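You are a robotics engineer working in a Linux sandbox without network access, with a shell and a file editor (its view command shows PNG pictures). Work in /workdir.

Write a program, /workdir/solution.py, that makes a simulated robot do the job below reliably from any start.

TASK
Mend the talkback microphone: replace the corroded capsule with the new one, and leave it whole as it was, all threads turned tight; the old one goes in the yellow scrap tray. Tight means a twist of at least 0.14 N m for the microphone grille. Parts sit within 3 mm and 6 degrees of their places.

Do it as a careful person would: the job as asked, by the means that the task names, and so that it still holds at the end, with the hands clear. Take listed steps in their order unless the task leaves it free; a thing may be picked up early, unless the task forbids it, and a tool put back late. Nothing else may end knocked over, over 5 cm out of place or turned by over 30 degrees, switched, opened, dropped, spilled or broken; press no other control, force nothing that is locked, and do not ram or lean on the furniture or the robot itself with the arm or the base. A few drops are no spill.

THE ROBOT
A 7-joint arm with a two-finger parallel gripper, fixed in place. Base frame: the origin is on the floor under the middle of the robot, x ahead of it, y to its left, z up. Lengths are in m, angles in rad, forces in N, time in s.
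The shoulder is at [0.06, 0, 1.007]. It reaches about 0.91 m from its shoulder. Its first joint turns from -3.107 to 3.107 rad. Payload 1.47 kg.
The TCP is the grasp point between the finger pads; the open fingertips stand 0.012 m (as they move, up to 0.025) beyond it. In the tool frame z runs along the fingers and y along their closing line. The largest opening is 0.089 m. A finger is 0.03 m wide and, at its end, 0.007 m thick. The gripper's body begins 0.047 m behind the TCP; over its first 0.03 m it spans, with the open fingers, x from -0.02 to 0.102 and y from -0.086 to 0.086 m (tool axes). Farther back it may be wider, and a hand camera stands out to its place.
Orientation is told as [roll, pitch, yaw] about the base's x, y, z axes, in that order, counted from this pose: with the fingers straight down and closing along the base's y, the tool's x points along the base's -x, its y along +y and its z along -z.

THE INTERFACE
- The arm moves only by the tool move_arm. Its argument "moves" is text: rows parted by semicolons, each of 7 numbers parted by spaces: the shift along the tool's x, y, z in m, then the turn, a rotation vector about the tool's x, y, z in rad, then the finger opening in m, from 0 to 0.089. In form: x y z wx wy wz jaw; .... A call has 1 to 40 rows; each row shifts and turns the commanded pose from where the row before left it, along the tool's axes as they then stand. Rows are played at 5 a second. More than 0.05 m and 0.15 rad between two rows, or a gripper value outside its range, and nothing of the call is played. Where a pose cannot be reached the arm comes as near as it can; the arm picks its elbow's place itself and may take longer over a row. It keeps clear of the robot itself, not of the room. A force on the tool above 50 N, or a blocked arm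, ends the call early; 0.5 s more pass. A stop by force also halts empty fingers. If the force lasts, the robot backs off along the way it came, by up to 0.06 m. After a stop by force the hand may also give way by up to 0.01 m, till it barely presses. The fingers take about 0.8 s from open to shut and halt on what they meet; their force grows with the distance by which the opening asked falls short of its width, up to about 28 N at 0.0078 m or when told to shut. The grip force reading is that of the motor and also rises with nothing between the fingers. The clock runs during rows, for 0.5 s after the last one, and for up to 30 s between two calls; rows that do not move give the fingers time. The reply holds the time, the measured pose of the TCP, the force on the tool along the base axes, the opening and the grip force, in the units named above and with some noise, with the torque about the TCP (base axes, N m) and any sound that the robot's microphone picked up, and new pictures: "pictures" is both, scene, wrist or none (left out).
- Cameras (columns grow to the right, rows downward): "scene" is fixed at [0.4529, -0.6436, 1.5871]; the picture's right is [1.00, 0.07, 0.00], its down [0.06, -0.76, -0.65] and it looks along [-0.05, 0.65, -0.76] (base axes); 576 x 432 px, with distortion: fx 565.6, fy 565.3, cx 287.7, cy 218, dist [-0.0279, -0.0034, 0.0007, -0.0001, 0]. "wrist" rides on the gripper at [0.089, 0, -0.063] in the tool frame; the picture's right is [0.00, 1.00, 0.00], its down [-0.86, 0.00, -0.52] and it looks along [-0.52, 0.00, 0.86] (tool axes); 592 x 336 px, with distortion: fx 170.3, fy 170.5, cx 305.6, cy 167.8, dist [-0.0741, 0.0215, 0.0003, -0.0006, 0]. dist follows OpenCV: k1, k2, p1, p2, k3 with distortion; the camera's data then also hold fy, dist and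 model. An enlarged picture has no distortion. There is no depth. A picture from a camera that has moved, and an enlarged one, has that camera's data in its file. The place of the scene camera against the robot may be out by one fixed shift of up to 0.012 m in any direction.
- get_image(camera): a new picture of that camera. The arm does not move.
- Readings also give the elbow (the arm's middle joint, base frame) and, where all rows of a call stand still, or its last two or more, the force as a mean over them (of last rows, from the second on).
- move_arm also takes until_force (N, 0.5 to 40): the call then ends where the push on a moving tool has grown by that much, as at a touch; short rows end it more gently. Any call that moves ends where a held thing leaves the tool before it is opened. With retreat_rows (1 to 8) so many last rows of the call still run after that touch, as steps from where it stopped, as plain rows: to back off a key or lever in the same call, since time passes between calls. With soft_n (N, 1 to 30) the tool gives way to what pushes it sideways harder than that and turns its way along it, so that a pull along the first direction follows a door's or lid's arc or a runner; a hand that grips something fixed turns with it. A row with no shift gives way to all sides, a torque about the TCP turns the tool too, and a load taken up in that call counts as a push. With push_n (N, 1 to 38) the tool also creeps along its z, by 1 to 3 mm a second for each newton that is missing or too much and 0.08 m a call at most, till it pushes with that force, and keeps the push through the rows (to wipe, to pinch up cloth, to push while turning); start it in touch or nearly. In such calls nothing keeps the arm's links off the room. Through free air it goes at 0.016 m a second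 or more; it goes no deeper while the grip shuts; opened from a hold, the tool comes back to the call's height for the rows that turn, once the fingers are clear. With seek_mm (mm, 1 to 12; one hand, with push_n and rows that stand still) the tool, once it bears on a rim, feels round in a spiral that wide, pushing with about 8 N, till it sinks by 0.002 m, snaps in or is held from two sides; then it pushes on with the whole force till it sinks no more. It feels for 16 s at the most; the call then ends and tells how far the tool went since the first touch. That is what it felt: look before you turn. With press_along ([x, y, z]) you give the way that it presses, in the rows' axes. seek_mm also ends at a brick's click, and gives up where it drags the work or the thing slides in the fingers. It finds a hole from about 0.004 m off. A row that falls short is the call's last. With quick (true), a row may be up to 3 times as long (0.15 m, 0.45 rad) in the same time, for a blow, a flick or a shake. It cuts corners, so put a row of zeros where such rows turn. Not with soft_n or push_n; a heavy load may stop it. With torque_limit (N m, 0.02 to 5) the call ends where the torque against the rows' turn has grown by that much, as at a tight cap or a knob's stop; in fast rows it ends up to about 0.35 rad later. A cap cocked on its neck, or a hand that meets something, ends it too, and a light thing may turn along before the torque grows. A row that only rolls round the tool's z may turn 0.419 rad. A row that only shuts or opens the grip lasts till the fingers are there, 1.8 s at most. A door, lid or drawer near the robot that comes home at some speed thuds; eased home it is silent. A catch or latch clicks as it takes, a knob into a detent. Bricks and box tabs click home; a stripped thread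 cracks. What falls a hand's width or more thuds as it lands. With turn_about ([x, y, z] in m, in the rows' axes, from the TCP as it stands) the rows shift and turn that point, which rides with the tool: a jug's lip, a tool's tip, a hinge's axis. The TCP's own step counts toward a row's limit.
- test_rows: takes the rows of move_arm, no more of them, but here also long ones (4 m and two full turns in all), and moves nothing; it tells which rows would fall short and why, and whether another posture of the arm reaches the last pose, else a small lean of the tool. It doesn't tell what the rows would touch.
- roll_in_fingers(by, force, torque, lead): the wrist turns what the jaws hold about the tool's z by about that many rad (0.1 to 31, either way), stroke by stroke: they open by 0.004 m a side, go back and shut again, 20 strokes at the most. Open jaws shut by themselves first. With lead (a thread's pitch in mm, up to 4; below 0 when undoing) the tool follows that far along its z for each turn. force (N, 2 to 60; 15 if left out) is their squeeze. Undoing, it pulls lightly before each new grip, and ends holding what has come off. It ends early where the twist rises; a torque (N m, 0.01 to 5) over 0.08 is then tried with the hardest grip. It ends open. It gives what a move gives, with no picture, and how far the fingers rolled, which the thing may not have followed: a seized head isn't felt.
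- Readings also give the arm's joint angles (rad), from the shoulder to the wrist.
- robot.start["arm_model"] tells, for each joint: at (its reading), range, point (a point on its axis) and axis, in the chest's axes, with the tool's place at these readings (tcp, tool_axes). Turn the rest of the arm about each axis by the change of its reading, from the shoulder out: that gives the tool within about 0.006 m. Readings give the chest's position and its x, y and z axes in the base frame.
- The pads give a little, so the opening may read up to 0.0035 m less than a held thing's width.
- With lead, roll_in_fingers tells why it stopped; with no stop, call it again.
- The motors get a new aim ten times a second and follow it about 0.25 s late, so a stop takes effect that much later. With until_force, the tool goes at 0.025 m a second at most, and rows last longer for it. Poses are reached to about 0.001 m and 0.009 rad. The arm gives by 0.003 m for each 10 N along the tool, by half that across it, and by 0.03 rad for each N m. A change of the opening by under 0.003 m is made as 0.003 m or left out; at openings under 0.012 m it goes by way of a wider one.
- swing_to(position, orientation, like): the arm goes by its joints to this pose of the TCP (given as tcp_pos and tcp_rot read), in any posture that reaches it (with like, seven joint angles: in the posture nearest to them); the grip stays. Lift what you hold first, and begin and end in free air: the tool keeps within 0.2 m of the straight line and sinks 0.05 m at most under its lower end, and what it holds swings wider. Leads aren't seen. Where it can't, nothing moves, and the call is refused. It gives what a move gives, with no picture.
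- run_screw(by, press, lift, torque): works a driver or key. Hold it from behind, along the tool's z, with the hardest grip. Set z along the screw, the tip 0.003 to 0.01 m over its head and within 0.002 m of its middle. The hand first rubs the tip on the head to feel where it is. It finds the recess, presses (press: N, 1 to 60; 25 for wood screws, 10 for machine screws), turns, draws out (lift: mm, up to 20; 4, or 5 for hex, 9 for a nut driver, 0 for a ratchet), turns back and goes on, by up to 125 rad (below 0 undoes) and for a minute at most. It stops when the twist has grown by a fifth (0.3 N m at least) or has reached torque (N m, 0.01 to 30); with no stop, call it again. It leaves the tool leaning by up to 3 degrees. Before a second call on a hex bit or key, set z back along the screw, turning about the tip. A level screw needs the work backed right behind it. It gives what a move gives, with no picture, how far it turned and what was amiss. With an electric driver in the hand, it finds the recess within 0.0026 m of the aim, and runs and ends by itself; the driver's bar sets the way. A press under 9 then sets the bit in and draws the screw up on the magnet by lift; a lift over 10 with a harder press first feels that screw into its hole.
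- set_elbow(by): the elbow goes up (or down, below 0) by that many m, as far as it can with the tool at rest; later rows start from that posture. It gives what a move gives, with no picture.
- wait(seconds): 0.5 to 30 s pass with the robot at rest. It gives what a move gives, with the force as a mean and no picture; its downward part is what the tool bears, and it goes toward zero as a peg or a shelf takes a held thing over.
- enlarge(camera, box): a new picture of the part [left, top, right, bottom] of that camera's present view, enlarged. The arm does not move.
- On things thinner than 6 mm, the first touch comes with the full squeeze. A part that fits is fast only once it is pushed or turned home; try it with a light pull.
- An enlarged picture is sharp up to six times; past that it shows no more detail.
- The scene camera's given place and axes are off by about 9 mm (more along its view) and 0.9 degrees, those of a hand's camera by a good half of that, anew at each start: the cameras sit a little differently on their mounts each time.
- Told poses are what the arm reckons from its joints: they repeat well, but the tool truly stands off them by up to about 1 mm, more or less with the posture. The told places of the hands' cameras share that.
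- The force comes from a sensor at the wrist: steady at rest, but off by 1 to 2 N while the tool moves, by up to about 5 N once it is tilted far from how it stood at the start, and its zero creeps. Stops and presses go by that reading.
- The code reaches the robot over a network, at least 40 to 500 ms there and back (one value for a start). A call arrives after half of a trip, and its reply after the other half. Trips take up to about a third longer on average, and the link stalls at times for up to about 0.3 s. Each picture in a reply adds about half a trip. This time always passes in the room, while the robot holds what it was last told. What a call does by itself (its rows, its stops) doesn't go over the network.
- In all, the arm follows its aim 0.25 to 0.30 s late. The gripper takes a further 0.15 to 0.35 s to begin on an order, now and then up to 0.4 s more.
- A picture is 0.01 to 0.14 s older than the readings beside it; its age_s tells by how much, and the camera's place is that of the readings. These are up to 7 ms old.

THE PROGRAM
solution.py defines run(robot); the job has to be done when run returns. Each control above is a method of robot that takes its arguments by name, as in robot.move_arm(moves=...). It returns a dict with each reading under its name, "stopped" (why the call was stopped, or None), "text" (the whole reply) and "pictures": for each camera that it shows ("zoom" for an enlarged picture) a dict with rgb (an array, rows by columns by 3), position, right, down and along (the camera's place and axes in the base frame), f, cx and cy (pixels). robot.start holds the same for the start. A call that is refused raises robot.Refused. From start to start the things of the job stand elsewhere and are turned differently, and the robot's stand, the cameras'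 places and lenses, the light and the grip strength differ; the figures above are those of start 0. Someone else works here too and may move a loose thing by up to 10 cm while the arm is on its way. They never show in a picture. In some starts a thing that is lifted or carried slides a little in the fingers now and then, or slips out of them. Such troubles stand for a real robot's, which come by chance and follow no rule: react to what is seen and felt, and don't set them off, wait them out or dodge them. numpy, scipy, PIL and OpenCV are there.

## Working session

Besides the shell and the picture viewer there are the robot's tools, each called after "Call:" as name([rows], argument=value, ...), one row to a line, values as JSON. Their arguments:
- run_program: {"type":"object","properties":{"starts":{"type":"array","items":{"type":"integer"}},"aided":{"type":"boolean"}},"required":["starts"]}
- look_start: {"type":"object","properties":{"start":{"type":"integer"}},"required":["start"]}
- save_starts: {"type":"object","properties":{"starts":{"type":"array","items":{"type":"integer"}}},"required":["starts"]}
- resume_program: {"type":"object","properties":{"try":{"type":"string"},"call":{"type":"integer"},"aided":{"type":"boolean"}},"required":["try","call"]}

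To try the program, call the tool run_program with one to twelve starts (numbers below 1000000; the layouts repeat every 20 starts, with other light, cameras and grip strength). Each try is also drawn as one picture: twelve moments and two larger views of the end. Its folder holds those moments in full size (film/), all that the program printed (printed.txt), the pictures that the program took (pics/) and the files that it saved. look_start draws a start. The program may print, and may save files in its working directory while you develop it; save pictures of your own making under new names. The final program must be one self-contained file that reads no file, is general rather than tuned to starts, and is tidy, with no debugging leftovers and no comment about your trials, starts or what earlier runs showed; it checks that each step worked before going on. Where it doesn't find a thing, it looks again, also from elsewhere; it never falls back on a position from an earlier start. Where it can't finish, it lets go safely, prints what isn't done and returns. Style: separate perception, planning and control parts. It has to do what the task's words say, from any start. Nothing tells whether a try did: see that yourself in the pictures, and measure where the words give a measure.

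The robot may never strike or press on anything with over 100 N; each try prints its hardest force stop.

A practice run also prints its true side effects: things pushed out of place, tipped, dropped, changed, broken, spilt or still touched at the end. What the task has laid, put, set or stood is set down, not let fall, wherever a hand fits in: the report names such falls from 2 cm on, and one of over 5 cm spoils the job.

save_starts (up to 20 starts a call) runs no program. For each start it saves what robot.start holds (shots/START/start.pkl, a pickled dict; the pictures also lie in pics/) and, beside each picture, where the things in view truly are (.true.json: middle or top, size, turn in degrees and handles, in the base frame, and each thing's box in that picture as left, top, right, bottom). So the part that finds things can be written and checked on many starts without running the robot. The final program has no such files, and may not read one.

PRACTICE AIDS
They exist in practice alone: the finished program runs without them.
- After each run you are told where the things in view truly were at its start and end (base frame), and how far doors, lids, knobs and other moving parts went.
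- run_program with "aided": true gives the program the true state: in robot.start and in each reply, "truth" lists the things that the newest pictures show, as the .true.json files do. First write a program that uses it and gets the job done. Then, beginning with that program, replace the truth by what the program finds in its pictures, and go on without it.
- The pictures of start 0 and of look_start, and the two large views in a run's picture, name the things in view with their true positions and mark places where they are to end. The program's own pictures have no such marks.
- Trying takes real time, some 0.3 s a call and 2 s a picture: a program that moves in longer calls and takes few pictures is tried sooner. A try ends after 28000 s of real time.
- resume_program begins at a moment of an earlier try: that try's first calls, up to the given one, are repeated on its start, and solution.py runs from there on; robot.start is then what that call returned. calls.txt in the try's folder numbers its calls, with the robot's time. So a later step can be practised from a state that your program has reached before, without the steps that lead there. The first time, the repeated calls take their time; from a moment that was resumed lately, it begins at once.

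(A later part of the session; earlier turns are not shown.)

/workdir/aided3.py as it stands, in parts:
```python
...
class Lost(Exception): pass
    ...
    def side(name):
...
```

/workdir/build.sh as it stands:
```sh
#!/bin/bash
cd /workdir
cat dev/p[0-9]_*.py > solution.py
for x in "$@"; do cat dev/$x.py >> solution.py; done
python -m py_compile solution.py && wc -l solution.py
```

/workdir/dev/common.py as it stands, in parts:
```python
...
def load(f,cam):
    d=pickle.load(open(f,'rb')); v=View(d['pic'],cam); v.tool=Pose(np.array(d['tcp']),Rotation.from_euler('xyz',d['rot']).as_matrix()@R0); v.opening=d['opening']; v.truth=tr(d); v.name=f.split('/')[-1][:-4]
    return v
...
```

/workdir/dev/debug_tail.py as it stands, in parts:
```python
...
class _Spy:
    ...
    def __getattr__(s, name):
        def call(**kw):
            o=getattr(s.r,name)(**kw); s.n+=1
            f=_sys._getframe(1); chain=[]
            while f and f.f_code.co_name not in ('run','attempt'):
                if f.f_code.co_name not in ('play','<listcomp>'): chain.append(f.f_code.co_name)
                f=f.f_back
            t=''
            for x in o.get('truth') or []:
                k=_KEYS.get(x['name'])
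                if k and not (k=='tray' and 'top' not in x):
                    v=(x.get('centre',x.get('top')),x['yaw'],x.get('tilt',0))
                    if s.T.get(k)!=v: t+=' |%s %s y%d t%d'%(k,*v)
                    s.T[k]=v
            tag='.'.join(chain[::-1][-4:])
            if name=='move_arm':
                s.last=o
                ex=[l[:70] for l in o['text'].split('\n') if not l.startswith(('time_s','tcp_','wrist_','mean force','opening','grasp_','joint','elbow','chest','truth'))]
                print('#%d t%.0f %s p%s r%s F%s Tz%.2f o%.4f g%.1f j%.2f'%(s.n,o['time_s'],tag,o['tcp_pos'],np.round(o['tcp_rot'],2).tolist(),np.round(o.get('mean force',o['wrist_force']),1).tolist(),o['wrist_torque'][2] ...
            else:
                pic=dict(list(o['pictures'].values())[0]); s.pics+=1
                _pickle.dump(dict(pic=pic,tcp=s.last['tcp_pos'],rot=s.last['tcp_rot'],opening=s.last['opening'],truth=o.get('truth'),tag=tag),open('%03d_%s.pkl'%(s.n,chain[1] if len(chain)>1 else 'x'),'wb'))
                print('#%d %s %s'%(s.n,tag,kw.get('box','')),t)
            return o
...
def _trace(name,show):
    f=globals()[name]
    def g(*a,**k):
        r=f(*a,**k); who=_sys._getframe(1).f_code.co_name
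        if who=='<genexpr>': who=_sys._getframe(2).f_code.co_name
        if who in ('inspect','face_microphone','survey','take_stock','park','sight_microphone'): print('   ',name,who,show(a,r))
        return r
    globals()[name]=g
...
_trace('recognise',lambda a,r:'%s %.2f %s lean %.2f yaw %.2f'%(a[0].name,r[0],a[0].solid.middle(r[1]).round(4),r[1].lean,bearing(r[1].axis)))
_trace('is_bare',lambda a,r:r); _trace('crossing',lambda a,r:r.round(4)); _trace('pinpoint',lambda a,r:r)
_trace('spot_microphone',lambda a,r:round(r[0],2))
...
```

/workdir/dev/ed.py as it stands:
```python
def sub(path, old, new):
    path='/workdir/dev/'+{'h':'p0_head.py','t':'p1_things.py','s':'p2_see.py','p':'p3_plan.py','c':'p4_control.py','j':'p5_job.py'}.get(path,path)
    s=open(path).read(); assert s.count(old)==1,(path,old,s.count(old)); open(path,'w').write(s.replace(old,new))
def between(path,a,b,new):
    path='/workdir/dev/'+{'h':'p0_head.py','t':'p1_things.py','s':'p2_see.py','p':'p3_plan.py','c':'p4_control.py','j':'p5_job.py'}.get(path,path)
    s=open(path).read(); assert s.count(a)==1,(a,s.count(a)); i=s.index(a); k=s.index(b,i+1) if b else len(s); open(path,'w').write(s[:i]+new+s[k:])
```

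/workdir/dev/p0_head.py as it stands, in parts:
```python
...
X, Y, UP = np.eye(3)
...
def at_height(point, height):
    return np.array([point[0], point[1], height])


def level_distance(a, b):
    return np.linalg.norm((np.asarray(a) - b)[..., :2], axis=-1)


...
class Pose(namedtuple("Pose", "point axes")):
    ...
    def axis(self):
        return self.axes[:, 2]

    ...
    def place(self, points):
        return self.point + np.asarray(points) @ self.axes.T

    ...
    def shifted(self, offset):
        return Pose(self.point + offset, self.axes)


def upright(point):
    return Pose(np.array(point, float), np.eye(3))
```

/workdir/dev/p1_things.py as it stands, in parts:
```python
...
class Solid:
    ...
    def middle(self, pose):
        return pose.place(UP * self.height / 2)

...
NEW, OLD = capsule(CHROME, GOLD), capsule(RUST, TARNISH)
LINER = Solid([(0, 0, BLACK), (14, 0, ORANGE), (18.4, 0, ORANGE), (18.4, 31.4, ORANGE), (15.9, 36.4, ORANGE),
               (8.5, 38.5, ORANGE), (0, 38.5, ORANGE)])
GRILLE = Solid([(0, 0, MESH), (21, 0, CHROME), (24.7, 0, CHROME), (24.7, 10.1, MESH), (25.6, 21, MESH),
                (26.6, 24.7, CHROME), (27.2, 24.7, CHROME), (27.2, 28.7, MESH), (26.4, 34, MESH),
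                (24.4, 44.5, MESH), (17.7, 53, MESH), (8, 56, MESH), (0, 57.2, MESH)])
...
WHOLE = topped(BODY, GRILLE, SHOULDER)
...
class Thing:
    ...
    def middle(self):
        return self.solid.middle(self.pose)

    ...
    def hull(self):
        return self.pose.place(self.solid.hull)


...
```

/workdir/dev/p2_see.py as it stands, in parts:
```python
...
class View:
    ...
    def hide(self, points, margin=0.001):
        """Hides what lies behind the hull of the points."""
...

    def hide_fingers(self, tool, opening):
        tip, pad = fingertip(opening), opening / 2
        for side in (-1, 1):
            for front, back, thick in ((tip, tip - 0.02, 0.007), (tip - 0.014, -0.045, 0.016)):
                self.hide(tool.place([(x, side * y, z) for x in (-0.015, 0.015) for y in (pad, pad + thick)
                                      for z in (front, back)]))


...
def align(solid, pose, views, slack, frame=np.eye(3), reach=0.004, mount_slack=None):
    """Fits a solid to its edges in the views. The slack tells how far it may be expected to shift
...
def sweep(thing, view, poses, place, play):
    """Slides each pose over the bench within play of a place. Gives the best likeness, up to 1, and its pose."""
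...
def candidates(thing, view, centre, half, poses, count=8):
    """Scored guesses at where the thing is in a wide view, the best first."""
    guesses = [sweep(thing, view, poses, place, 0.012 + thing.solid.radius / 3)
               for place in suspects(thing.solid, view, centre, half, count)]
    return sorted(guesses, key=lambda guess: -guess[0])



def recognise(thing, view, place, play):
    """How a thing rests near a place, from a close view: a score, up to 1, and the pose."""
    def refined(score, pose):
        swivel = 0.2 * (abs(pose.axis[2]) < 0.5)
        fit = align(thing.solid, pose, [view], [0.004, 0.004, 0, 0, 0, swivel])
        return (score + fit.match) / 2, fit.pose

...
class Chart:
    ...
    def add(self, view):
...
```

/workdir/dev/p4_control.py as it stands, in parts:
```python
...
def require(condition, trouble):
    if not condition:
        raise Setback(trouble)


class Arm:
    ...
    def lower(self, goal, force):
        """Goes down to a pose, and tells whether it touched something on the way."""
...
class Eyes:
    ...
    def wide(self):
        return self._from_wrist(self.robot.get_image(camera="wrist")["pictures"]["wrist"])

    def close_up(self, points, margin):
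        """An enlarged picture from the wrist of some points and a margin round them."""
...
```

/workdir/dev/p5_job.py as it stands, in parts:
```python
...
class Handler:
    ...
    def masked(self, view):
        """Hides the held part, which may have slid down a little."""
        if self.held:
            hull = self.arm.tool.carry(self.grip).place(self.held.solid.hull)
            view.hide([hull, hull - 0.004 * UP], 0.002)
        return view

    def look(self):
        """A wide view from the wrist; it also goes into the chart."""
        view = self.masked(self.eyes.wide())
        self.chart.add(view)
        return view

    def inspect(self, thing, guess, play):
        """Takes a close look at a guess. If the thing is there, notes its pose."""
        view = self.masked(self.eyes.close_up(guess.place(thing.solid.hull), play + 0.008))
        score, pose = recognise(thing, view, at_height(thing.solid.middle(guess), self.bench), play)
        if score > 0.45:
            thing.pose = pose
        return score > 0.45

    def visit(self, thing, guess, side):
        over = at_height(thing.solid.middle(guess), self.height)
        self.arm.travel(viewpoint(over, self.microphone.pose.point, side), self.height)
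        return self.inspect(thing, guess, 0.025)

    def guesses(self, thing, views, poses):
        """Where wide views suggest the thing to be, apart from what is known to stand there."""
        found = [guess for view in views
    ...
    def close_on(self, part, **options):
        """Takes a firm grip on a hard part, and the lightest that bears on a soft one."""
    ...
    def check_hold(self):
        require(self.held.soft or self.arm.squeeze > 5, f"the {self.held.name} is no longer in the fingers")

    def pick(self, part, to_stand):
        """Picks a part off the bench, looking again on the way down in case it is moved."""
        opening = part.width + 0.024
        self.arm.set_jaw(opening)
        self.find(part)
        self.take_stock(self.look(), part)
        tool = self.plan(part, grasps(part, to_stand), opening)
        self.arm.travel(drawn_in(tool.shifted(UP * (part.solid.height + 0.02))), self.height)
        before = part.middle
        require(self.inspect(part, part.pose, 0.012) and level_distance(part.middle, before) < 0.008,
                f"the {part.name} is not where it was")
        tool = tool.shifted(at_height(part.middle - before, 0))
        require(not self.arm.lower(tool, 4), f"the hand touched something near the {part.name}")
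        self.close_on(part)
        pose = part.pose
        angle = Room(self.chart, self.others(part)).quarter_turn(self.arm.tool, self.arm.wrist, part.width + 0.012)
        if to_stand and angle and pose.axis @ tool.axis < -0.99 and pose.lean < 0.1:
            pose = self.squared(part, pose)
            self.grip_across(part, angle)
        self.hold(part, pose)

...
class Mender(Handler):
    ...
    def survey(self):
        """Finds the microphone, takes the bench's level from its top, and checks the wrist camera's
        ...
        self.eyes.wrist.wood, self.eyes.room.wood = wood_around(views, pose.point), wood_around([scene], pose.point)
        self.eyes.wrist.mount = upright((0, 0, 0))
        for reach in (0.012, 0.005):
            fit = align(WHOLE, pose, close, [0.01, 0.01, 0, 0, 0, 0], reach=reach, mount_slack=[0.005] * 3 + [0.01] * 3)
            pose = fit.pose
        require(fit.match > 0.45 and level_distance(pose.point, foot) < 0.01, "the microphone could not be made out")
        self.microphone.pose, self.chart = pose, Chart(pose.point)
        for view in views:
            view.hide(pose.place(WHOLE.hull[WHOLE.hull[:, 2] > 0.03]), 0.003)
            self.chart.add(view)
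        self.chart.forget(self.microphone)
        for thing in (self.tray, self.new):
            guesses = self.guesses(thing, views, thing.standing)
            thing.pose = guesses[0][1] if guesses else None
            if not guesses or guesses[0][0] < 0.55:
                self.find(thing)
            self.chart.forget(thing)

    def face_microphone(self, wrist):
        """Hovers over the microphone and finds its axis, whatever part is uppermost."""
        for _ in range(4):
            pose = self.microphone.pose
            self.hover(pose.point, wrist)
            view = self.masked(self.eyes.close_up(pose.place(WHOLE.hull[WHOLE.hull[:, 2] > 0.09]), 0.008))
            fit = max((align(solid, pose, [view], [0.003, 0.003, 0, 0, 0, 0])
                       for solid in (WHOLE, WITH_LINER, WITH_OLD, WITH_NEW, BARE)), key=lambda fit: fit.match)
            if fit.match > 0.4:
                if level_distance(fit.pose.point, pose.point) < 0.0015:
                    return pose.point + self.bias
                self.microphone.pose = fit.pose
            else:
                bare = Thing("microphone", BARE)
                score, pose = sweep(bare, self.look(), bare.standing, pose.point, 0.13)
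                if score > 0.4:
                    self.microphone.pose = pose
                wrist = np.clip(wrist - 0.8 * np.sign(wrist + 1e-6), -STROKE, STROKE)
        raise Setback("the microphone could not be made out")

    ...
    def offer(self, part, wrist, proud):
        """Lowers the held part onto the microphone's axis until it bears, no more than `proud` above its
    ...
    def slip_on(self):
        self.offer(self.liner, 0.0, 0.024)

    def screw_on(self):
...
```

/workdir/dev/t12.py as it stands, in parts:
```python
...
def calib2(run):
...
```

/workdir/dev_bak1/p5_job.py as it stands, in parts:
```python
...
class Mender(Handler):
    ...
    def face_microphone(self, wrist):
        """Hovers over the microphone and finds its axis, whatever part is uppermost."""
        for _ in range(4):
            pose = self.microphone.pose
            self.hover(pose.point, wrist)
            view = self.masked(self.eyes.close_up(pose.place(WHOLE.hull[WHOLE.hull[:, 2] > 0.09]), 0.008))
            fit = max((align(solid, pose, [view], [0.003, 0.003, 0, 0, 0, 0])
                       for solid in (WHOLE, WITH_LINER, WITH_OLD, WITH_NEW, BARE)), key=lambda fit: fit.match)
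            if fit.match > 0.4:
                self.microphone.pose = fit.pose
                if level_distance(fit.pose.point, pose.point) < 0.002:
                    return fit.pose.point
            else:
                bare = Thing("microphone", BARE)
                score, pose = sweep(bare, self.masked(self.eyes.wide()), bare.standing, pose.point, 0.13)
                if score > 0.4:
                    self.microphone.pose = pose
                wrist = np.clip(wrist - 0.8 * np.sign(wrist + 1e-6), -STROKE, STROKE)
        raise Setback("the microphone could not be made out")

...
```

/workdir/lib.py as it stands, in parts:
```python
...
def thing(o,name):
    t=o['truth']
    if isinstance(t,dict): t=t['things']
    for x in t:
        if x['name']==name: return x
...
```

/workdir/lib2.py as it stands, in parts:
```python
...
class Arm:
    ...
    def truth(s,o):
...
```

```bash
cd /workdir/dev && python - <<'EOF'
from ed import *
sub('s','''    return sorted(guesses, key=lambda guess: -guess[0])



def recognise(''','''    return sorted(guesses, key=lambda guess: -guess[0])


def refine(solid, pose, view):
    """Fits a solid that rests on the bench, and may also swivel if it lies on its side."""
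    return align(solid, pose, [view], [0.004, 0.004, 0, 0, 0, 0.2 * (abs(pose.axis[2]) < 0.5)])


def recognise(''')
sub('s','''        swivel = 0.2 * (abs(pose.axis[2]) < 0.5)
        fit = align(thing.solid, pose, [view], [0.004, 0.004, 0, 0, 0, swivel])
''','''        fit = refine(thing.solid, pose, view)
''')
sub('s','''    def hide_fingers(self''','''    def hide_microphone(self, pose):
        for piece in (WHOLE.hull[:, 2] < 0.025, WHOLE.hull[:, 2] > 0.022):
            self.hide(pose.place(WHOLE.hull[piece & (level_distance(WHOLE.hull, 0) < 0.03 + (WHOLE.hull[:, 2] < 0.022))]))

    def hide_fingers(self''')
between('s','    def hide_microphone(self','    def hide_fingers(self','''    def hide_microphone(self, pose):
        base = WHOLE.hull[:, 2] < 0.025
        self.hide(pose.place(WHOLE.hull[base]))
        self.hide(pose.place(WHOLE.hull[~base]), 0.003)

''')
between('j','    def look(self','    def visit(self','''    def look(self):
        """A wide view of the bench from the wrist; it also goes into the chart."""
        view = self.masked(self.eyes.wide())
        view.hide_microphone(self.microphone.pose)
        self.chart.add(view)
        return view

    def look_at(self, thing, guess, margin):
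        view = self.masked(self.eyes.close_up(guess.place(thing.solid.hull), margin))
        view.hide_microphone(self.microphone.pose)
        return view

    def inspect(self, thing, guess, play):
        """Takes a close look at a guess. If the thing is there, notes its pose."""
        view = self.look_at(thing, guess, play + 0.008)
        score, pose = recognise(thing, view, at_height(thing.solid.middle(guess), self.bench), play)
        if score > 0.45:
            thing.pose = pose
        return score > 0.45

''')
sub('j','''        before = part.middle
        require(self.inspect(part, part.pose, 0.012) and level_distance(part.middle, before) < 0.008,
                f"the {part.name} is not where it was")
        tool = tool.shifted(at_height(part.middle - before, 0))
        require(not self.arm.lower(tool, 4), f"the hand touched something near the {part.name}")
        self.close_on(part)
        pose = part.pose
''','''        pose, match, _ = refine(part.solid, part.pose, self.look_at(part, part.pose, 0.015))
        require(match > 0.35, f"the {part.name} is not where it was")
        tool = tool.shifted(at_height(part.solid.middle(pose) - part.middle, 0))
        require(not self.arm.lower(tool, 4), f"the hand touched something near the {part.name}")
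        self.close_on(part)
''')
sub('j','require(self.held.soft or self.arm.squeeze > 5,','require(self.arm.squeeze > (0.25 if self.held.soft else 5),')
sub('j','''        self.offer(self.liner, 0.0, 0.024)
''','''        """Sets the liner over the capsule, and eases it down if the grip makes it drag."""
        left = self.offer(self.liner, 0.0, 0.024)
        if left > 0.003:
            self.arm.lower(self.arm.tool.shifted(-left * UP), 4)
''')
sub('j','sweep(bare, self.look(), bare','sweep(bare, self.masked(self.eyes.wide()), bare')
sub('j','''            view.hide(pose.place(WHOLE.hull[WHOLE.hull[:, 2] > 0.03]), 0.003)
''','''            view.hide_microphone(pose)
''')
sub('debug_tail.py',"_trace('is_bare'","_trace('refine',lambda a,r:'%.2f %s'%(r.match,a[0].middle(r.pose).round(4)))\n_trace('is_bare'")
sub('debug_tail.py',"'sight_microphone'):","'sight_microphone','pick'):")
sub('debug_tail.py',"chain[1] if len(chain)>1","chain[2] if chain[1]=='look_at' else chain[1] if len(chain)>1")
EOF
cd /workdir; ./build.sh debug_tail; cat > dev/t13.py <<'EOF'
from t12 import *
for run in sorted(glob.glob('/workdir/runs/020_*')):
    cam=calib2(run); out=[]
    for f in sorted(glob.glob(run+'/*inspect.pkl')):
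        v=load(f,cam)
        if v.tool.point[2]>0.96 or v.opening<0.04: continue
        v.hide_fingers(v.tool,v.opening); v.hide_microphone(upright(at_height(pickle.load(open(sorted(glob.glob(run+'/*survey.pkl'))[0],'rb'))['truth'] and load(sorted(glob.glob(run+'/*survey.pkl'))[0],cam).truth['mic'],0.85)))
        s=NEW if v.opening<0.052 else LINER if v.opening<0.066 else GRILLE
        p=upright(at_height(v.tool.point,0.85)); r=[]
        for off in ((0,0),(0.012,0),(-0.012,0),(0,0.012),(0.04,0)):
            ft=refine(s,p.shifted(v.tool.axes@[*off,0]),v); r.append('%.2f'%ft.match)
        out.append('%s h%.0f %s'%(v.name[:3],s.height*1000,' '.join(r)))
    print(run[-8:],' | '.join(out[:6]))
EOF
cd dev; python t13.py
```

```text
1579 solution.py
start224 127 h31 0.90 0.11 0.05 0.06 0.08 | 189 h38 1.00 0.13 0.14 0.03 0.00 | 218 h57 0.94 0.08 0.26 0.04 0.00
start225 144 h31 0.86 0.14 0.03 0.05 0.09 | 203 h38 1.00 0.13 0.14 0.03 0.01 | 248 h38 1.00 0.14 0.14 0.04 0.02 | 279 h57 0.75 0.07 0.07 0.04 0.00
start227 141 h31 0.93 0.14 0.26 0.06 0.09 | 205 h38 0.00 0.00 0.00 0.00 0.00 | 225 h38 0.91 0.12 0.05 0.07 0.00 | 254 h57 0.79 0.06 0.06 0.05 0.02
start228 124 h31 0.92 0.16 0.06 0.07 0.07 | 184 h38 1.00 0.13 0.13 0.04 0.00 | 213 h57 0.86 0.30 0.06 0.05 0.00
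start229 126 h31 0.89 0.15 0.04 0.04 0.07 | 192 h38 0.99 0.03 0.15 0.04 0.00 | 225 h57 0.90 0.08 0.30 0.05 0.00
start230 125 h31 0.88 0.15 0.05 0.04 0.07 | 187 h38 1.00 0.12 0.13 0.04 0.00 | 219 h57 0.87 0.09 0.07 0.04 0.02
start232 123 h31 0.94 0.16 0.06 0.07 0.07 | 183 h38 0.00 0.00 0.00 0.00 0.00 | 203 h38 0.81 0.13 0.04 0.04 0.00 | 236 h57 0.82 0.04 0.07 0.06 0.00
start233 123 h31 0.87 0.15 0.26 0.03 0.06 | 182 h38 0.93 0.02 0.03 0.02 0.00 | 214 h57 0.00 0.01 0.00 0.00 0.00 | 234 h57 0.89 0.35 0.12 0.06 0.02 | 250 h57 0.87 0.07 0.32 0.04 0.01 | 270 h57 0.88 0.31 0.35 0.05 0.00
```

```bash
cd /workdir/dev && python - <<'EOF'
from ed import *
sub('j','require(match > 0.35,','require(match > 0.42,')
EOF
cd /workdir; ./build.sh debug_tail
```

```text
1579 solution.py
```

Call:
run_program(starts=[233,234,235,237,238,239,226,241], aided=true)

```text
start 233: the program ran to its end; ended at 596 s after 275 calls; force stops 0; side effects: none; picture: runs/021_start233/film.png
truly, at the start (base frame, m): talkback microphone middle [0.485, -0.332, 0.916], turned 153.0 degrees; new capsule middle [0.417, -0.538, 0.865], turned 78.0 degrees; microphone grille middle [0.485, -0.332, 0.996], turned 153.0 degrees; yellow scrap tray top [0.615, -0.205, 0.854], turned -135.0 degrees
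truly, at the end (base frame, m): talkback microphone middle [0.485, -0.332, 0.916], turned 153.0 degrees; microphone grille middle [0.485, -0.332, 0.996], turned -90.0 degrees; corroded capsule middle [0.61, -0.197, 0.869], turned 151.0 degrees; yellow scrap tray top [0.615, -0.205, 0.854], turned -135.0 degrees; vacuum tube middle [0.694, -0.381, 0.884], turned -135.0 degrees; yellow scrap tray middle [0.615, -0.205, 0.862], turned -135.0 degrees; pickup bobbin middle [0.587, -0.488, 0.858], turned 35.0 degrees; vacuum tube middle [0.726, -0.348, 0.884], turned -135.0 degrees; pickup bobbin middle [0.516, -0.558, 0.858], turned 49.0 degrees; pickup winder reset button middle [0.66, -0.568, 0.924], slid to -0.0 (shut 0.0, open 0.003); pickup winder start button middle [0.632, -0.596, 0.924], slid to -0.0 (shut 0.0, open 0.003); vacuum tube middle [0.759, -0.316, 0.884], turned -135.0 degrees; tube tester test button middle [0.764, -0.473, 0.934], slid to -0.0 (shut 0.0, open 0.003); tube holder block middle [0.743, -0.332, 0.86], turned -45.0 degrees; pickup winder turns knob middle [0.605, -0.647, 0.929], turned to 0.0 degrees (shut 0.0, open 270.0); vacuum tube middle [0.791, -0.283, 0.884], turned -135.0 degrees
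truly, parts that move: pickup winder reset button slides from 0 (shut) to 3 (open) mm: -0 at the start, -0 to -0 on the way, -0 at the end; pickup winder start button slides from 0 (shut) to 3 (open) mm: -0 at the start, -0 to -0 on the way, -0 at the end; tube tester test button slides from 0 (shut) to 3 (open) mm: -0 at the start, -0 to -0 on the way, -0 at the end; pickup winder turns knob turns from 0 (shut) to 270 (open) degrees: 0 at the start, 0 to 0 on the way, 0 at the end; pickup winder speed knob turns from 0 (shut) to 270 (open) degrees: 0 at the start, 0 to 0 on the way, 0 at the end; pickup winder power switch turns from 0 (shut) to 50 (open) degrees: -0 at the start, -0 to -0 on the way, -0 at the end
The grille is tight at 0.22 N m.
The microphone is mended.
 calls 275 pics 41 t 596.0 cpu 14

start 234: the program ran to its end; ended at 533 s after 267 calls; force stops 0; side effects: none; picture: runs/021_start234/film.png
truly, at the start (base frame, m): talkback microphone middle [0.585, -0.204, 0.916], turned -121.0 degrees; new capsule middle [0.435, -0.314, 0.865], turned -100.0 degrees; microphone grille middle [0.585, -0.204, 0.996], turned -121.0 degrees; yellow scrap tray top [0.721, -0.099, 0.854], turned -135.0 degrees
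truly, at the end (base frame, m): talkback microphone middle [0.586, -0.204, 0.916], turned -121.0 degrees; microphone grille middle [0.586, -0.204, 0.996], turned -83.0 degrees; corroded capsule middle [0.721, -0.099, 0.869], turned -143.0 degrees; yellow scrap tray top [0.722, -0.099, 0.854], turned -135.0 degrees; yellow scrap tray middle [0.722, -0.099, 0.862], turned -135.0 degrees; vacuum tube middle [0.8, -0.275, 0.884], turned -135.0 degrees; pickup bobbin middle [0.693, -0.382, 0.858], turned 35.0 degrees; vacuum tube middle [0.832, -0.242, 0.884], turned -135.0 degrees; vacuum tube middle [0.865, -0.21, 0.884], turned -135.0 degrees; pickup bobbin middle [0.622, -0.452, 0.858], turned 49.0 degrees; pickup winder reset button middle [0.766, -0.461, 0.924], slid to -0.0 (shut 0.0, open 0.003); tube holder block middle [0.849, -0.226, 0.86], turned -45.0 degrees; tube tester test button middle [0.87, -0.367, 0.934], slid to -0.0 (shut 0.0, open 0.003); pickup winder start button middle [0.738, -0.49, 0.924], slid to -0.0 (shut 0.0, open 0.003); vacuum tube middle [0.897, -0.177, 0.884], turned -135.0 degrees; pickup winder turns knob middle [0.711, -0.541, 0.929], turned to 0.0 degrees (shut 0.0, open 270.0)
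truly, parts that move: pickup winder reset button slides from 0 (shut) to 3 (open) mm: -0 at the start, -0 to -0 on the way, -0 at the end; tube tester test button slides from 0 (shut) to 3 (open) mm: -0 at the start, -0 to -0 on the way, -0 at the end; pickup winder start button slides from 0 (shut) to 3 (open) mm: -0 at the start, -0 to -0 on the way, -0 at the end; pickup winder turns knob turns from 0 (shut) to 270 (open) degrees: 0 at the start, 0 to 0 on the way, 0 at the end; pickup winder speed knob turns from 0 (shut) to 270 (open) degrees: 0 at the start, 0 to 0 on the way, 0 at the end; tube tester heater knob turns from 0 (shut) to 270 (open) degrees: 0 at the start, 0 to 0 on the way, 0 at the end; pickup winder power switch turns from 0 (shut) to 50 (open) degrees: -0 at the start, -0 to -0 on the way, -0 at the end
The grille is tight at 0.23 N m.
The microphone is mended.
 calls 267 pics 43 t 532.8 cpu 16

start 235: the program ran to its end; ended at 537 s after 268 calls; force stops 0; side effects: none; picture: runs/021_start235/film.png
truly, at the start (base frame, m): talkback microphone middle [0.523, -0.26, 0.916], turned -150.0 degrees; new capsule middle [0.387, -0.223, 0.865], turned 176.0 degrees; microphone grille middle [0.523, -0.26, 0.996], turned -150.0 degrees; yellow scrap tray top [0.615, -0.134, 0.854], turned -135.0 degrees; copper wire spool middle [0.442, -0.562, 0.87], turned -45.0 degrees; cross screwdriver middle [0.375, -0.657, 0.865], turned -35.0 degrees; pickup bobbin middle [0.516, -0.488, 0.858], turned 49.0 degrees
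truly, at the end (base frame, m): talkback microphone middle [0.523, -0.26, 0.916], turned -150.0 degrees; microphone grille middle [0.523, -0.26, 0.996], turned -133.0 degrees; corroded capsule middle [0.616, -0.136, 0.869], turned 4.0 degrees; yellow scrap tray top [0.616, -0.134, 0.854], turned -135.0 degrees; vacuum tube middle [0.694, -0.31, 0.884], turned -135.0 degrees; yellow scrap tray middle [0.616, -0.134, 0.862], turned -135.0 degrees; vacuum tube middle [0.726, -0.278, 0.884], turned -135.0 degrees; pickup bobbin middle [0.587, -0.417, 0.858], turned 35.0 degrees; vacuum tube middle [0.759, -0.245, 0.884], turned -135.0 degrees; tube tester test button middle [0.764, -0.403, 0.934], slid to -0.0 (shut 0.0, open 0.003); pickup winder reset button middle [0.66, -0.497, 0.924], slid to -0.0 (shut 0.0, open 0.003); tube holder block middle [0.743, -0.261, 0.86], turned -45.0 degrees; pickup winder start button middle [0.632, -0.525, 0.924], slid to -0.0 (shut 0.0, open 0.003); pickup bobbin middle [0.516, -0.488, 0.858], turned 49.0 degrees; vacuum tube middle [0.791, -0.213, 0.884], turned -135.0 degrees; pickup winder turns knob middle [0.605, -0.576, 0.929], turned to 0.0 degrees (shut 0.0, open 270.0)
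truly, parts that move: pickup winder reset button slides from 0 (shut) to 3 (open) mm: -0 at the start, -0 to -0 on the way, -0 at the end; tube tester test button slides from 0 (shut) to 3 (open) mm: -0 at the start, -0 to -0 on the way, -0 at the end; pickup winder start button slides from 0 (shut) to 3 (open) mm: -0 at the start, -0 to -0 on the way, -0 at the end; pickup winder turns knob turns from 0 (shut) to 270 (open) degrees: 0 at the start, 0 to 0 on the way, 0 at the end; pickup winder speed knob turns from 0 (shut) to 270 (open) degrees: 0 at the start, 0 to 0 on the way, 0 at the end; pickup winder power switch turns from 0 (shut) to 50 (open) degrees: -0 at the start, -0 to -0 on the way, -0 at the end; tube tester heater knob turns from 0 (shut) to 270 (open) degrees: 0 at the start, 0 to 0 on the way, 0 at the end; tube tester power switch turns from 0 (shut) to 50 (open) degrees: -0 at the start, -0 to -0 on the way, -0 at the end
The grille is tight at 0.21 N m.
The microphone is mended.
 calls 268 pics 41 t 537.2 cpu 13

start 237: the program ran to its end; ended at 577 s after 279 calls; force stops 0; side effects: none; picture: runs/021_start237/film.png
truly, at the start (base frame, m): talkback microphone middle [0.578, -0.169, 0.916], turned -167.0 degrees; new capsule middle [0.553, -0.329, 0.865], turned -173.0 degrees; microphone grille middle [0.578, -0.169, 0.996], turned -167.0 degrees; yellow scrap tray top [0.721, -0.099, 0.854], turned -135.0 degrees
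truly, at the end (base frame, m): talkback microphone middle [0.578, -0.169, 0.916], turned -167.0 degrees; microphone grille middle [0.578, -0.169, 0.996], turned 22.0 degrees; corroded capsule middle [0.722, -0.1, 0.869], turned -17.0 degrees; yellow scrap tray top [0.722, -0.099, 0.854], turned -135.0 degrees; yellow scrap tray middle [0.722, -0.099, 0.862], turned -135.0 degrees; vacuum tube middle [0.8, -0.275, 0.884], turned -135.0 degrees; vacuum tube middle [0.832, -0.242, 0.884], turned -135.0 degrees; pickup bobbin middle [0.693, -0.382, 0.858], turned 35.0 degrees; vacuum tube middle [0.865, -0.21, 0.884], turned -135.0 degrees; tube holder block middle [0.849, -0.226, 0.86], turned -45.0 degrees; pickup bobbin middle [0.622, -0.452, 0.858], turned 49.0 degrees; vacuum tube middle [0.897, -0.177, 0.884], turned -135.0 degrees; tube tester test button middle [0.87, -0.367, 0.934], slid to -0.0 (shut 0.0, open 0.003); pickup winder reset button middle [0.766, -0.461, 0.924], slid to -0.0 (shut 0.0, open 0.003); pickup winder start button middle [0.738, -0.49, 0.924], slid to -0.0 (shut 0.0, open 0.003); tube tester heater knob middle [0.955, -0.29, 0.939], turned to 0.0 degrees (shut 0.0, open 270.0)
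truly, parts that move: pickup winder reset button slides from 0 (shut) to 3 (open) mm: -0 at the start, -0 to -0 on the way, -0 at the end; tube tester test button slides from 0 (shut) to 3 (open) mm: -0 at the start, -0 to -0 on the way, -0 at the end; pickup winder start button slides from 0 (shut) to 3 (open) mm: -0 at the start, -0 to -0 on the way, -0 at the end; pickup winder turns knob turns from 0 (shut) to 270 (open) degrees: 0 at the start, 0 to 0 on the way, 0 at the end; pickup winder speed knob turns from 0 (shut) to 270 (open) degrees: 0 at the start, 0 to 0 on the way, 0 at the end; pickup winder power switch turns from 0 (shut) to 50 (open) degrees: -0 at the start, -0 to -0 on the way, -0 at the end; soldering station heat knob turns from 0 (shut) to 270 (open) degrees: 0 at the start, 0 to 0 on the way, 0 at the end; tube tester heater knob turns from 0 (shut) to 270 (open) degrees: 0 at the start, 0 to 0 on the way, 0 at the end
The grille is tight at 0.24 N m.
The microphone is mended.
 calls 279 pics 43 t 577.1 cpu 14

start 238: the program ran to its end; ended at 532 s after 259 calls; force stops 0; side effects: none; picture: runs/021_start238/film.png
truly, at the start (base frame, m): talkback microphone middle [0.469, -0.283, 0.916], turned -109.0 degrees; new capsule middle [0.323, -0.369, 0.865], turned 74.0 degrees; microphone grille middle [0.469, -0.283, 0.996], turned -109.0 degrees; yellow scrap tray top [0.615, -0.205, 0.854], turned -135.0 degrees
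truly, at the end (base frame, m): talkback microphone middle [0.469, -0.284, 0.916], turned -109.0 degrees; microphone grille middle [0.469, -0.284, 0.996], turned -82.0 degrees; corroded capsule middle [0.609, -0.197, 0.869], turned -130.0 degrees; yellow scrap tray top [0.616, -0.205, 0.854], turned -135.0 degrees; yellow scrap tray middle [0.616, -0.205, 0.862], turned -135.0 degrees; vacuum tube middle [0.694, -0.381, 0.884], turned -135.0 degrees; pickup bobbin middle [0.587, -0.488, 0.858], turned 35.0 degrees; vacuum tube middle [0.726, -0.348, 0.884], turned -135.0 degrees; vacuum tube middle [0.759, -0.316, 0.884], turned -135.0 degrees; tube holder block middle [0.743, -0.332, 0.86], turned -45.0 degrees; pickup bobbin middle [0.516, -0.558, 0.858], turned 49.0 degrees; pickup winder reset button middle [0.66, -0.568, 0.924], slid to -0.0 (shut 0.0, open 0.003); tube tester test button middle [0.764, -0.473, 0.934], slid to -0.0 (shut 0.0, open 0.003); vacuum tube middle [0.791, -0.283, 0.884], turned -135.0 degrees; pickup winder start button middle [0.632, -0.596, 0.924], slid to -0.0 (shut 0.0, open 0.003); copper wire spool middle [0.442, -0.633, 0.87], turned -45.0 degrees
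truly, parts that move: pickup winder reset button slides from 0 (shut) to 3 (open) mm: -0 at the start, -0 to -0 on the way, -0 at the end; tube tester test button slides from 0 (shut) to 3 (open) mm: -0 at the start, -0 to -0 on the way, -0 at the end; pickup winder start button slides from 0 (shut) to 3 (open) mm: -0 at the start, -0 to -0 on the way, -0 at the end; pickup winder turns knob turns from 0 (shut) to 270 (open) degrees: 0 at the start, 0 to 0 on the way, 0 at the end; pickup winder speed knob turns from 0 (shut) to 270 (open) degrees: 0 at the start, 0 to 0 on the way, 0 at the end; tube tester heater knob turns from 0 (shut) to 270 (open) degrees: 0 at the start, 0 to 0 on the way, 0 at the end; tube tester power switch turns from 0 (shut) to 50 (open) degrees: -0 at the start, -0 to -0 on the way, -0 at the end; pickup winder power switch turns from 0 (shut) to 50 (open) degrees: -0 at the start, -0 to -0 on the way, -0 at the end
The grille is tight at 0.22 N m.
The microphone is mended.
 calls 259 pics 41 t 531.6 cpu 14

start 239: the program ran to its end; ended at 618 s after 266 calls; force stops 0; side effects: none; picture: runs/021_start239/film.png
truly, at the start (base frame, m): talkback microphone middle [0.451, -0.166, 0.916], turned -132.0 degrees; new capsule middle [0.403, -0.254, 0.865], turned 142.0 degrees; microphone grille middle [0.451, -0.166, 0.996], turned -132.0 degrees; yellow scrap tray top [0.615, -0.063, 0.854], turned -135.0 degrees; yellow scrap tray middle [0.615, -0.063, 0.862], turned -135.0 degrees; vacuum tube middle [0.694, -0.239, 0.884], turned -135.0 degrees; pickup bobbin middle [0.587, -0.346, 0.858], turned 35.0 degrees; vacuum tube middle [0.726, -0.207, 0.884], turned -135.0 degrees; pickup bobbin middle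 [0.516, -0.417, 0.858], turned 49.0 degrees
truly, at the end (base frame, m): talkback microphone middle [0.45, -0.166, 0.916], turned -132.0 degrees; microphone grille middle [0.45, -0.166, 0.996], turned 50.0 degrees; corroded capsule middle [0.617, -0.064, 0.869], turned 22.0 degrees; yellow scrap tray top [0.616, -0.063, 0.854], turned -135.0 degrees; yellow scrap tray middle [0.616, -0.063, 0.862], turned -135.0 degrees; vacuum tube middle [0.694, -0.239, 0.884], turned -135.0 degrees; pickup bobbin middle [0.587, -0.346, 0.858], turned 35.0 degrees; vacuum tube middle [0.726, -0.207, 0.884], turned -135.0 degrees; pickup bobbin middle [0.516, -0.417, 0.858], turned 49.0 degrees; pickup winder reset button middle [0.66, -0.426, 0.924], slid to -0.0 (shut 0.0, open 0.003); vacuum tube middle [0.759, -0.174, 0.884], turned -135.0 degrees; pickup winder start button middle [0.632, -0.454, 0.924], slid to -0.0 (shut 0.0, open 0.003); tube holder block middle [0.743, -0.191, 0.86], turned -45.0 degrees; tube tester test button middle [0.764, -0.332, 0.934], slid to -0.0 (shut 0.0, open 0.003); copper wire spool middle [0.442, -0.491, 0.87], turned -45.0 degrees; vacuum tube middle [0.791, -0.142, 0.884], turned -135.0 degrees
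truly, parts that move: pickup winder reset button slides from 0 (shut) to 3 (open) mm: -0 at the start, -0 to -0 on the way, -0 at the end; pickup winder start button slides from 0 (shut) to 3 (open) mm: -0 at the start, -0 to -0 on the way, -0 at the end; tube tester test button slides from 0 (shut) to 3 (open) mm: -0 at the start, -0 to -0 on the way, -0 at the end; pickup winder turns knob turns from 0 (shut) to 270 (open) degrees: 0 at the start, 0 to 0 on the way, 0 at the end; pickup winder speed knob turns from 0 (shut) to 270 (open) degrees: 0 at the start, 0 to 0 on the way, 0 at the end; pickup winder power switch turns from 0 (shut) to 50 (open) degrees: -0 at the start, -0 to -0 on the way, -0 at the end; tube tester heater knob turns from 0 (shut) to 270 (open) degrees: 0 at the start, 0 to 0 on the way, 0 at the end; tube tester power switch turns from 0 (shut) to 50 (open) degrees: -0 at the start, -0 to -0 on the way, -0 at the end
The grille is tight at 0.21 N m.
The microphone is mended.
 calls 266 pics 41 t 617.9 cpu 14

start 226: the program ran to its end; ended at 541 s after 274 calls; force stops 0; side effects: none; picture: runs/021_start226/film.png
truly, at the start (base frame, m): talkback microphone middle [0.452, -0.214, 0.916], turned -171.0 degrees; new capsule middle [0.314, -0.371, 0.865], turned -138.0 degrees; microphone grille middle [0.452, -0.214, 0.996], turned -171.0 degrees; yellow scrap tray top [0.58, -0.099, 0.854], turned -135.0 degrees; yellow scrap tray middle [0.58, -0.099, 0.862], turned -135.0 degrees
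truly, at the end (base frame, m): talkback microphone middle [0.452, -0.214, 0.916], turned -171.0 degrees; microphone grille middle [0.452, -0.214, 0.996], turned -45.0 degrees; corroded capsule middle [0.576, -0.089, 0.869], turned 171.0 degrees; yellow scrap tray top [0.581, -0.099, 0.854], turned -135.0 degrees; yellow scrap tray middle [0.581, -0.099, 0.862], turned -135.0 degrees; vacuum tube middle [0.658, -0.275, 0.884], turned -135.0 degrees; pickup bobbin middle [0.552, -0.382, 0.858], turned 35.0 degrees; vacuum tube middle [0.691, -0.242, 0.884], turned -135.0 degrees; pickup bobbin middle [0.481, -0.452, 0.858], turned 49.0 degrees; vacuum tube middle [0.723, -0.21, 0.884], turned -135.0 degrees; pickup winder reset button middle [0.625, -0.461, 0.924], slid to -0.0 (shut 0.0, open 0.003); tube tester test button middle [0.728, -0.367, 0.934], slid to -0.0 (shut 0.0, open 0.003); tube holder block middle [0.707, -0.226, 0.86], turned -45.0 degrees; pickup winder start button middle [0.596, -0.49, 0.924], slid to -0.0 (shut 0.0, open 0.003); vacuum tube middle [0.756, -0.177, 0.884], turned -135.0 degrees; pickup winder turns knob middle [0.569, -0.541, 0.929], turned to 0.0 degrees (shut 0.0, open 270.0)
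truly, parts that move: pickup winder reset button slides from 0 (shut) to 3 (open) mm: -0 at the start, -0 to -0 on the way, -0 at the end; pickup winder start button slides from 0 (shut) to 3 (open) mm: -0 at the start, -0 to -0 on the way, -0 at the end; tube tester test button slides from 0 (shut) to 3 (open) mm: -0 at the start, -0 to -0 on the way, -0 at the end; pickup winder turns knob turns from 0 (shut) to 270 (open) degrees: 0 at the start, 0 to 0 on the way, 0 at the end; pickup winder speed knob turns from 0 (shut) to 270 (open) degrees: 0 at the start, 0 to 0 on the way, 0 at the end; pickup winder power switch turns from 0 (shut) to 50 (open) degrees: -0 at the start, -0 to -0 on the way, -0 at the end; tube tester heater knob turns from 0 (shut) to 270 (open) degrees: 0 at the start, 0 to 0 on the way, 0 at the end
The grille is tight at 0.21 N m.
The microphone is mended.
 calls 274 pics 45 t 540.7 cpu 14

start 241: the program ran to its end; ended at 518 s after 269 calls; force stops 0; side effects: none; picture: runs/021_start241/film.png
truly, at the start (base frame, m): talkback microphone middle [0.562, -0.339, 0.916], turned -168.0 degrees; new capsule middle [0.461, -0.407, 0.865], turned -58.0 degrees; microphone grille middle [0.562, -0.339, 0.996], turned -168.0 degrees; yellow scrap tray top [0.686, -0.205, 0.854], turned -135.0 degrees
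truly, at the end (base frame, m): talkback microphone middle [0.562, -0.339, 0.916], turned -168.0 degrees; microphone grille middle [0.562, -0.339, 0.996], turned -151.0 degrees; corroded capsule middle [0.688, -0.203, 0.869], turned 152.0 degrees; yellow scrap tray top [0.686, -0.205, 0.854], turned -135.0 degrees; vacuum tube middle [0.765, -0.381, 0.884], turned -135.0 degrees; pickup bobbin middle [0.658, -0.488, 0.858], turned 35.0 degrees; yellow scrap tray middle [0.686, -0.205, 0.862], turned -135.0 degrees; vacuum tube middle [0.797, -0.348, 0.884], turned -135.0 degrees; pickup bobbin middle [0.587, -0.558, 0.858], turned 49.0 degrees; pickup winder reset button middle [0.731, -0.568, 0.924], slid to -0.0 (shut 0.0, open 0.003); pickup winder start button middle [0.702, -0.596, 0.924], slid to -0.0 (shut 0.0, open 0.003); vacuum tube middle [0.83, -0.316, 0.884], turned -135.0 degrees; tube tester test button middle [0.835, -0.473, 0.934], slid to -0.0 (shut 0.0, open 0.003); tube holder block middle [0.813, -0.332, 0.86], turned -45.0 degrees; pickup winder turns knob middle [0.676, -0.647, 0.929], turned to 0.0 degrees (shut 0.0, open 270.0); vacuum tube middle [0.862, -0.283, 0.884], turned -135.0 degrees
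truly, parts that move: tube tester heater knob turns from 0 (shut) to 270 (open) degrees: 0 at the start, 0 to 0 on the way, 0 at the end; pickup winder faceplate turns from 0 (shut) to 360 (open) degrees: 0 at the start, 0 to 0 on the way, 0 at the end; pickup winder reset button slides from 0 (shut) to 3 (open) mm: -0 at the start, -0 to -0 on the way, -0 at the end; pickup winder start button slides from 0 (shut) to 3 (open) mm: -0 at the start, -0 to -0 on the way, -0 at the end; tube tester test button slides from 0 (shut) to 3 (open) mm: -0 at the start, -0 to -0 on the way, -0 at the end; pickup winder turns knob turns from 0 (shut) to 270 (open) degrees: 0 at the start, 0 to 0 on the way, 0 at the end; pickup winder speed knob turns from 0 (shut) to 270 (open) degrees: 0 at the start, 0 to 0 on the way, 0 at the end; pickup winder power switch turns from 0 (shut) to 50 (open) degrees: -0 at the start, -0 to -0 on the way, -0 at the end
The grille is tight at 0.22 N m.
The microphone is mended.
 calls 269 pics 41 t 517.7 cpu 14
```

```bash
cd /workdir; grep -oh "heard: [a-z ,]*" runs/02[01]_*/log.txt | sort | uniq -c; for r in runs/021_*; do echo $r $(grep "tighten.nudge\|screw_on.roll.*torque" $r/log.txt | grep -o "Tz[-0-9.]*" | tr '\n' ' ') '|' $(grep "press_home.press\|press_home.nudge" $r/log.txt | grep -o ", [-0-9.]*\] Tz" | tr -d ',]Tz' | tr '\n' ' '); done; ./build.sh
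```

```text
     16 heard: pop
     16 heard: snap
runs/021_start226 Tz-0.12 Tz0.15 Tz0.20 Tz0.22 | 16.2
runs/021_start233 Tz-0.16 Tz0.18 Tz0.21 Tz0.23 | 15.9 24.7 30.8 36.7
runs/021_start234 Tz-0.08 Tz0.19 Tz0.20 Tz0.26 | 16.9 25.2 30.6
runs/021_start235 Tz-0.12 Tz0.14 Tz0.22 | 16.0 24.9 30.8
runs/021_start237 Tz-0.13 Tz0.21 Tz0.21 Tz0.26 | 16.2 24.4
runs/021_start238 Tz-0.05 Tz0.19 Tz0.23 | 16.2 24.8
runs/021_start239 Tz-0.13 Tz0.16 Tz0.20 | 16.6 25.0 30.7
runs/021_start241 Tz-0.12 Tz0.14 Tz0.22 | 15.1 24.7
1514 solution.py
```

Call:
run_program(starts=[302,303])

```text
start 302: the program ran to its end; ended at 533 s after 271 calls; force stops 0; side effects: none; picture: runs/022_start302/film.png
truly, at the start (base frame, m): talkback microphone middle [0.508, -0.321, 0.916], turned -139.0 degrees; new capsule middle [0.453, -0.406, 0.865], turned -48.0 degrees; microphone grille middle [0.508, -0.321, 0.996], turned -139.0 degrees; yellow scrap tray top [0.651, -0.169, 0.854], turned -135.0 degrees
truly, at the end (base frame, m): talkback microphone middle [0.507, -0.321, 0.916], turned -140.0 degrees; microphone grille middle [0.507, -0.321, 0.996], turned 56.0 degrees; corroded capsule middle [0.646, -0.166, 0.869], turned -157.0 degrees; yellow scrap tray top [0.651, -0.17, 0.854], turned -135.0 degrees; pickup bobbin middle [0.622, -0.452, 0.858], turned 35.0 degrees; vacuum tube middle [0.729, -0.345, 0.884], turned -135.0 degrees; pickup bobbin middle [0.552, -0.523, 0.858], turned 49.0 degrees; yellow scrap tray middle [0.651, -0.17, 0.862], turned -135.0 degrees; pickup winder reset button middle [0.695, -0.532, 0.924], slid to -0.0 (shut 0.0, open 0.003); vacuum tube middle [0.762, -0.313, 0.884], turned -135.0 degrees; pickup winder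 start button middle [0.667, -0.56, 0.924], slid to -0.0 (shut 0.0, open 0.003); tube tester test button middle [0.799, -0.438, 0.934], slid to -0.0 (shut 0.0, open 0.003); pickup winder turns knob middle [0.64, -0.611, 0.929], turned to 0.0 degrees (shut 0.0, open 270.0); vacuum tube middle [0.794, -0.28, 0.884], turned -135.0 degrees; copper wire spool middle [0.478, -0.597, 0.87], turned -45.0 degrees; tube holder block middle [0.778, -0.297, 0.86], turned -45.0 degrees
truly, parts that move: pickup winder reset button slides from 0 (shut) to 3 (open) mm: -0 at the start, -0 to -0 on the way, -0 at the end; pickup winder start button slides from 0 (shut) to 3 (open) mm: -0 at the start, -0 to -0 on the way, -0 at the end; tube tester test button slides from 0 (shut) to 3 (open) mm: -0 at the start, -0 to -0 on the way, -0 at the end; pickup winder turns knob turns from 0 (shut) to 270 (open) degrees: 0 at the start, 0 to 0 on the way, 0 at the end; pickup winder speed knob turns from 0 (shut) to 270 (open) degrees: 0 at the start, 0 to 0 on the way, 0 at the end; pickup winder power switch turns from 0 (shut) to 50 (open) degrees: -0 at the start, -0 to -0 on the way, -0 at the end; tube tester heater knob turns from 0 (shut) to 270 (open) degrees: 0 at the start, 0 to 0 on the way, 0 at the end; tube tester power switch turns from 0 (shut) to 50 (open) degrees: -0 at the start, -0 to -0 on the way, -0 at the end
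Done: find the microphone, the tray and the new capsule.
Done: unscrew the grille.
Done: lift off the liner.
Done: pull the corroded capsule.
Done: put the corroded capsule in the scrap tray.
Done: set the new capsule on its peg.
Done: press the new capsule home.
Done: put the liner back.
Done: screw the grille on.
The grille is tight at 0.22 N m.
Done: turn the grille tight.
The microphone is mended.

start 303: the program ran to its end; ended at 523 s after 265 calls; force stops 0; side effects: none; picture: runs/022_start303/film.png
truly, at the start (base frame, m): talkback microphone middle [0.644, -0.215, 0.916], turned -135.0 degrees; new capsule middle [0.529, -0.323, 0.865], turned -87.0 degrees; microphone grille middle [0.644, -0.215, 0.996], turned -135.0 degrees; yellow scrap tray top [0.721, -0.099, 0.854], turned -135.0 degrees
truly, at the end (base frame, m): talkback microphone middle [0.644, -0.215, 0.916], turned -135.0 degrees; microphone grille middle [0.644, -0.215, 0.996], turned 45.0 degrees; corroded capsule middle [0.722, -0.099, 0.869], turned -158.0 degrees; yellow scrap tray top [0.722, -0.099, 0.854], turned -135.0 degrees; vacuum tube middle [0.8, -0.275, 0.884], turned -135.0 degrees; yellow scrap tray middle [0.722, -0.099, 0.862], turned -135.0 degrees; vacuum tube middle [0.832, -0.242, 0.884], turned -135.0 degrees; pickup bobbin middle [0.693, -0.382, 0.858], turned 35.0 degrees; vacuum tube middle [0.865, -0.21, 0.884], turned -135.0 degrees; tube holder block middle [0.849, -0.226, 0.86], turned -45.0 degrees; tube tester test button middle [0.87, -0.367, 0.934], slid to -0.0 (shut 0.0, open 0.003); pickup winder reset button middle [0.766, -0.461, 0.924], slid to -0.0 (shut 0.0, open 0.003); pickup bobbin middle [0.622,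 -0.452, 0.858], turned 49.0 degrees; vacuum tube middle [0.897, -0.177, 0.884], turned -135.0 degrees; pickup winder start button middle [0.738, -0.49, 0.924], slid to -0.0 (shut 0.0, open 0.003); pickup winder turns knob middle [0.711, -0.541, 0.929], turned to 0.0 degrees (shut 0.0, open 270.0)
truly, parts that move: pickup winder reset button slides from 0 (shut) to 3 (open) mm: -0 at the start, -0 to -0 on the way, -0 at the end; tube tester test button slides from 0 (shut) to 3 (open) mm: -0 at the start, -0 to -0 on the way, -0 at the end; pickup winder start button slides from 0 (shut) to 3 (open) mm: -0 at the start, -0 to -0 on the way, -0 at the end; pickup winder turns knob turns from 0 (shut) to 270 (open) degrees: 0 at the start, 0 to 0 on the way, 0 at the end; tube tester heater knob turns from 0 (shut) to 270 (open) degrees: 0 at the start, 0 to 0 on the way, 0 at the end; pickup winder speed knob turns from 0 (shut) to 270 (open) degrees: 0 at the start, 0 to 0 on the way, 0 at the end
Done: find the microphone, the tray and the new capsule.
Done: unscrew the grille.
Done: lift off the liner.
Done: pull the corroded capsule.
Done: put the corroded capsule in the scrap tray.
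Done: set the new capsule on its peg.
Done: press the new capsule home.
Done: put the liner back.
Done: screw the grille on.
The grille is tight at 0.21 N m.
Done: turn the grille tight.
The microphone is mended.
```

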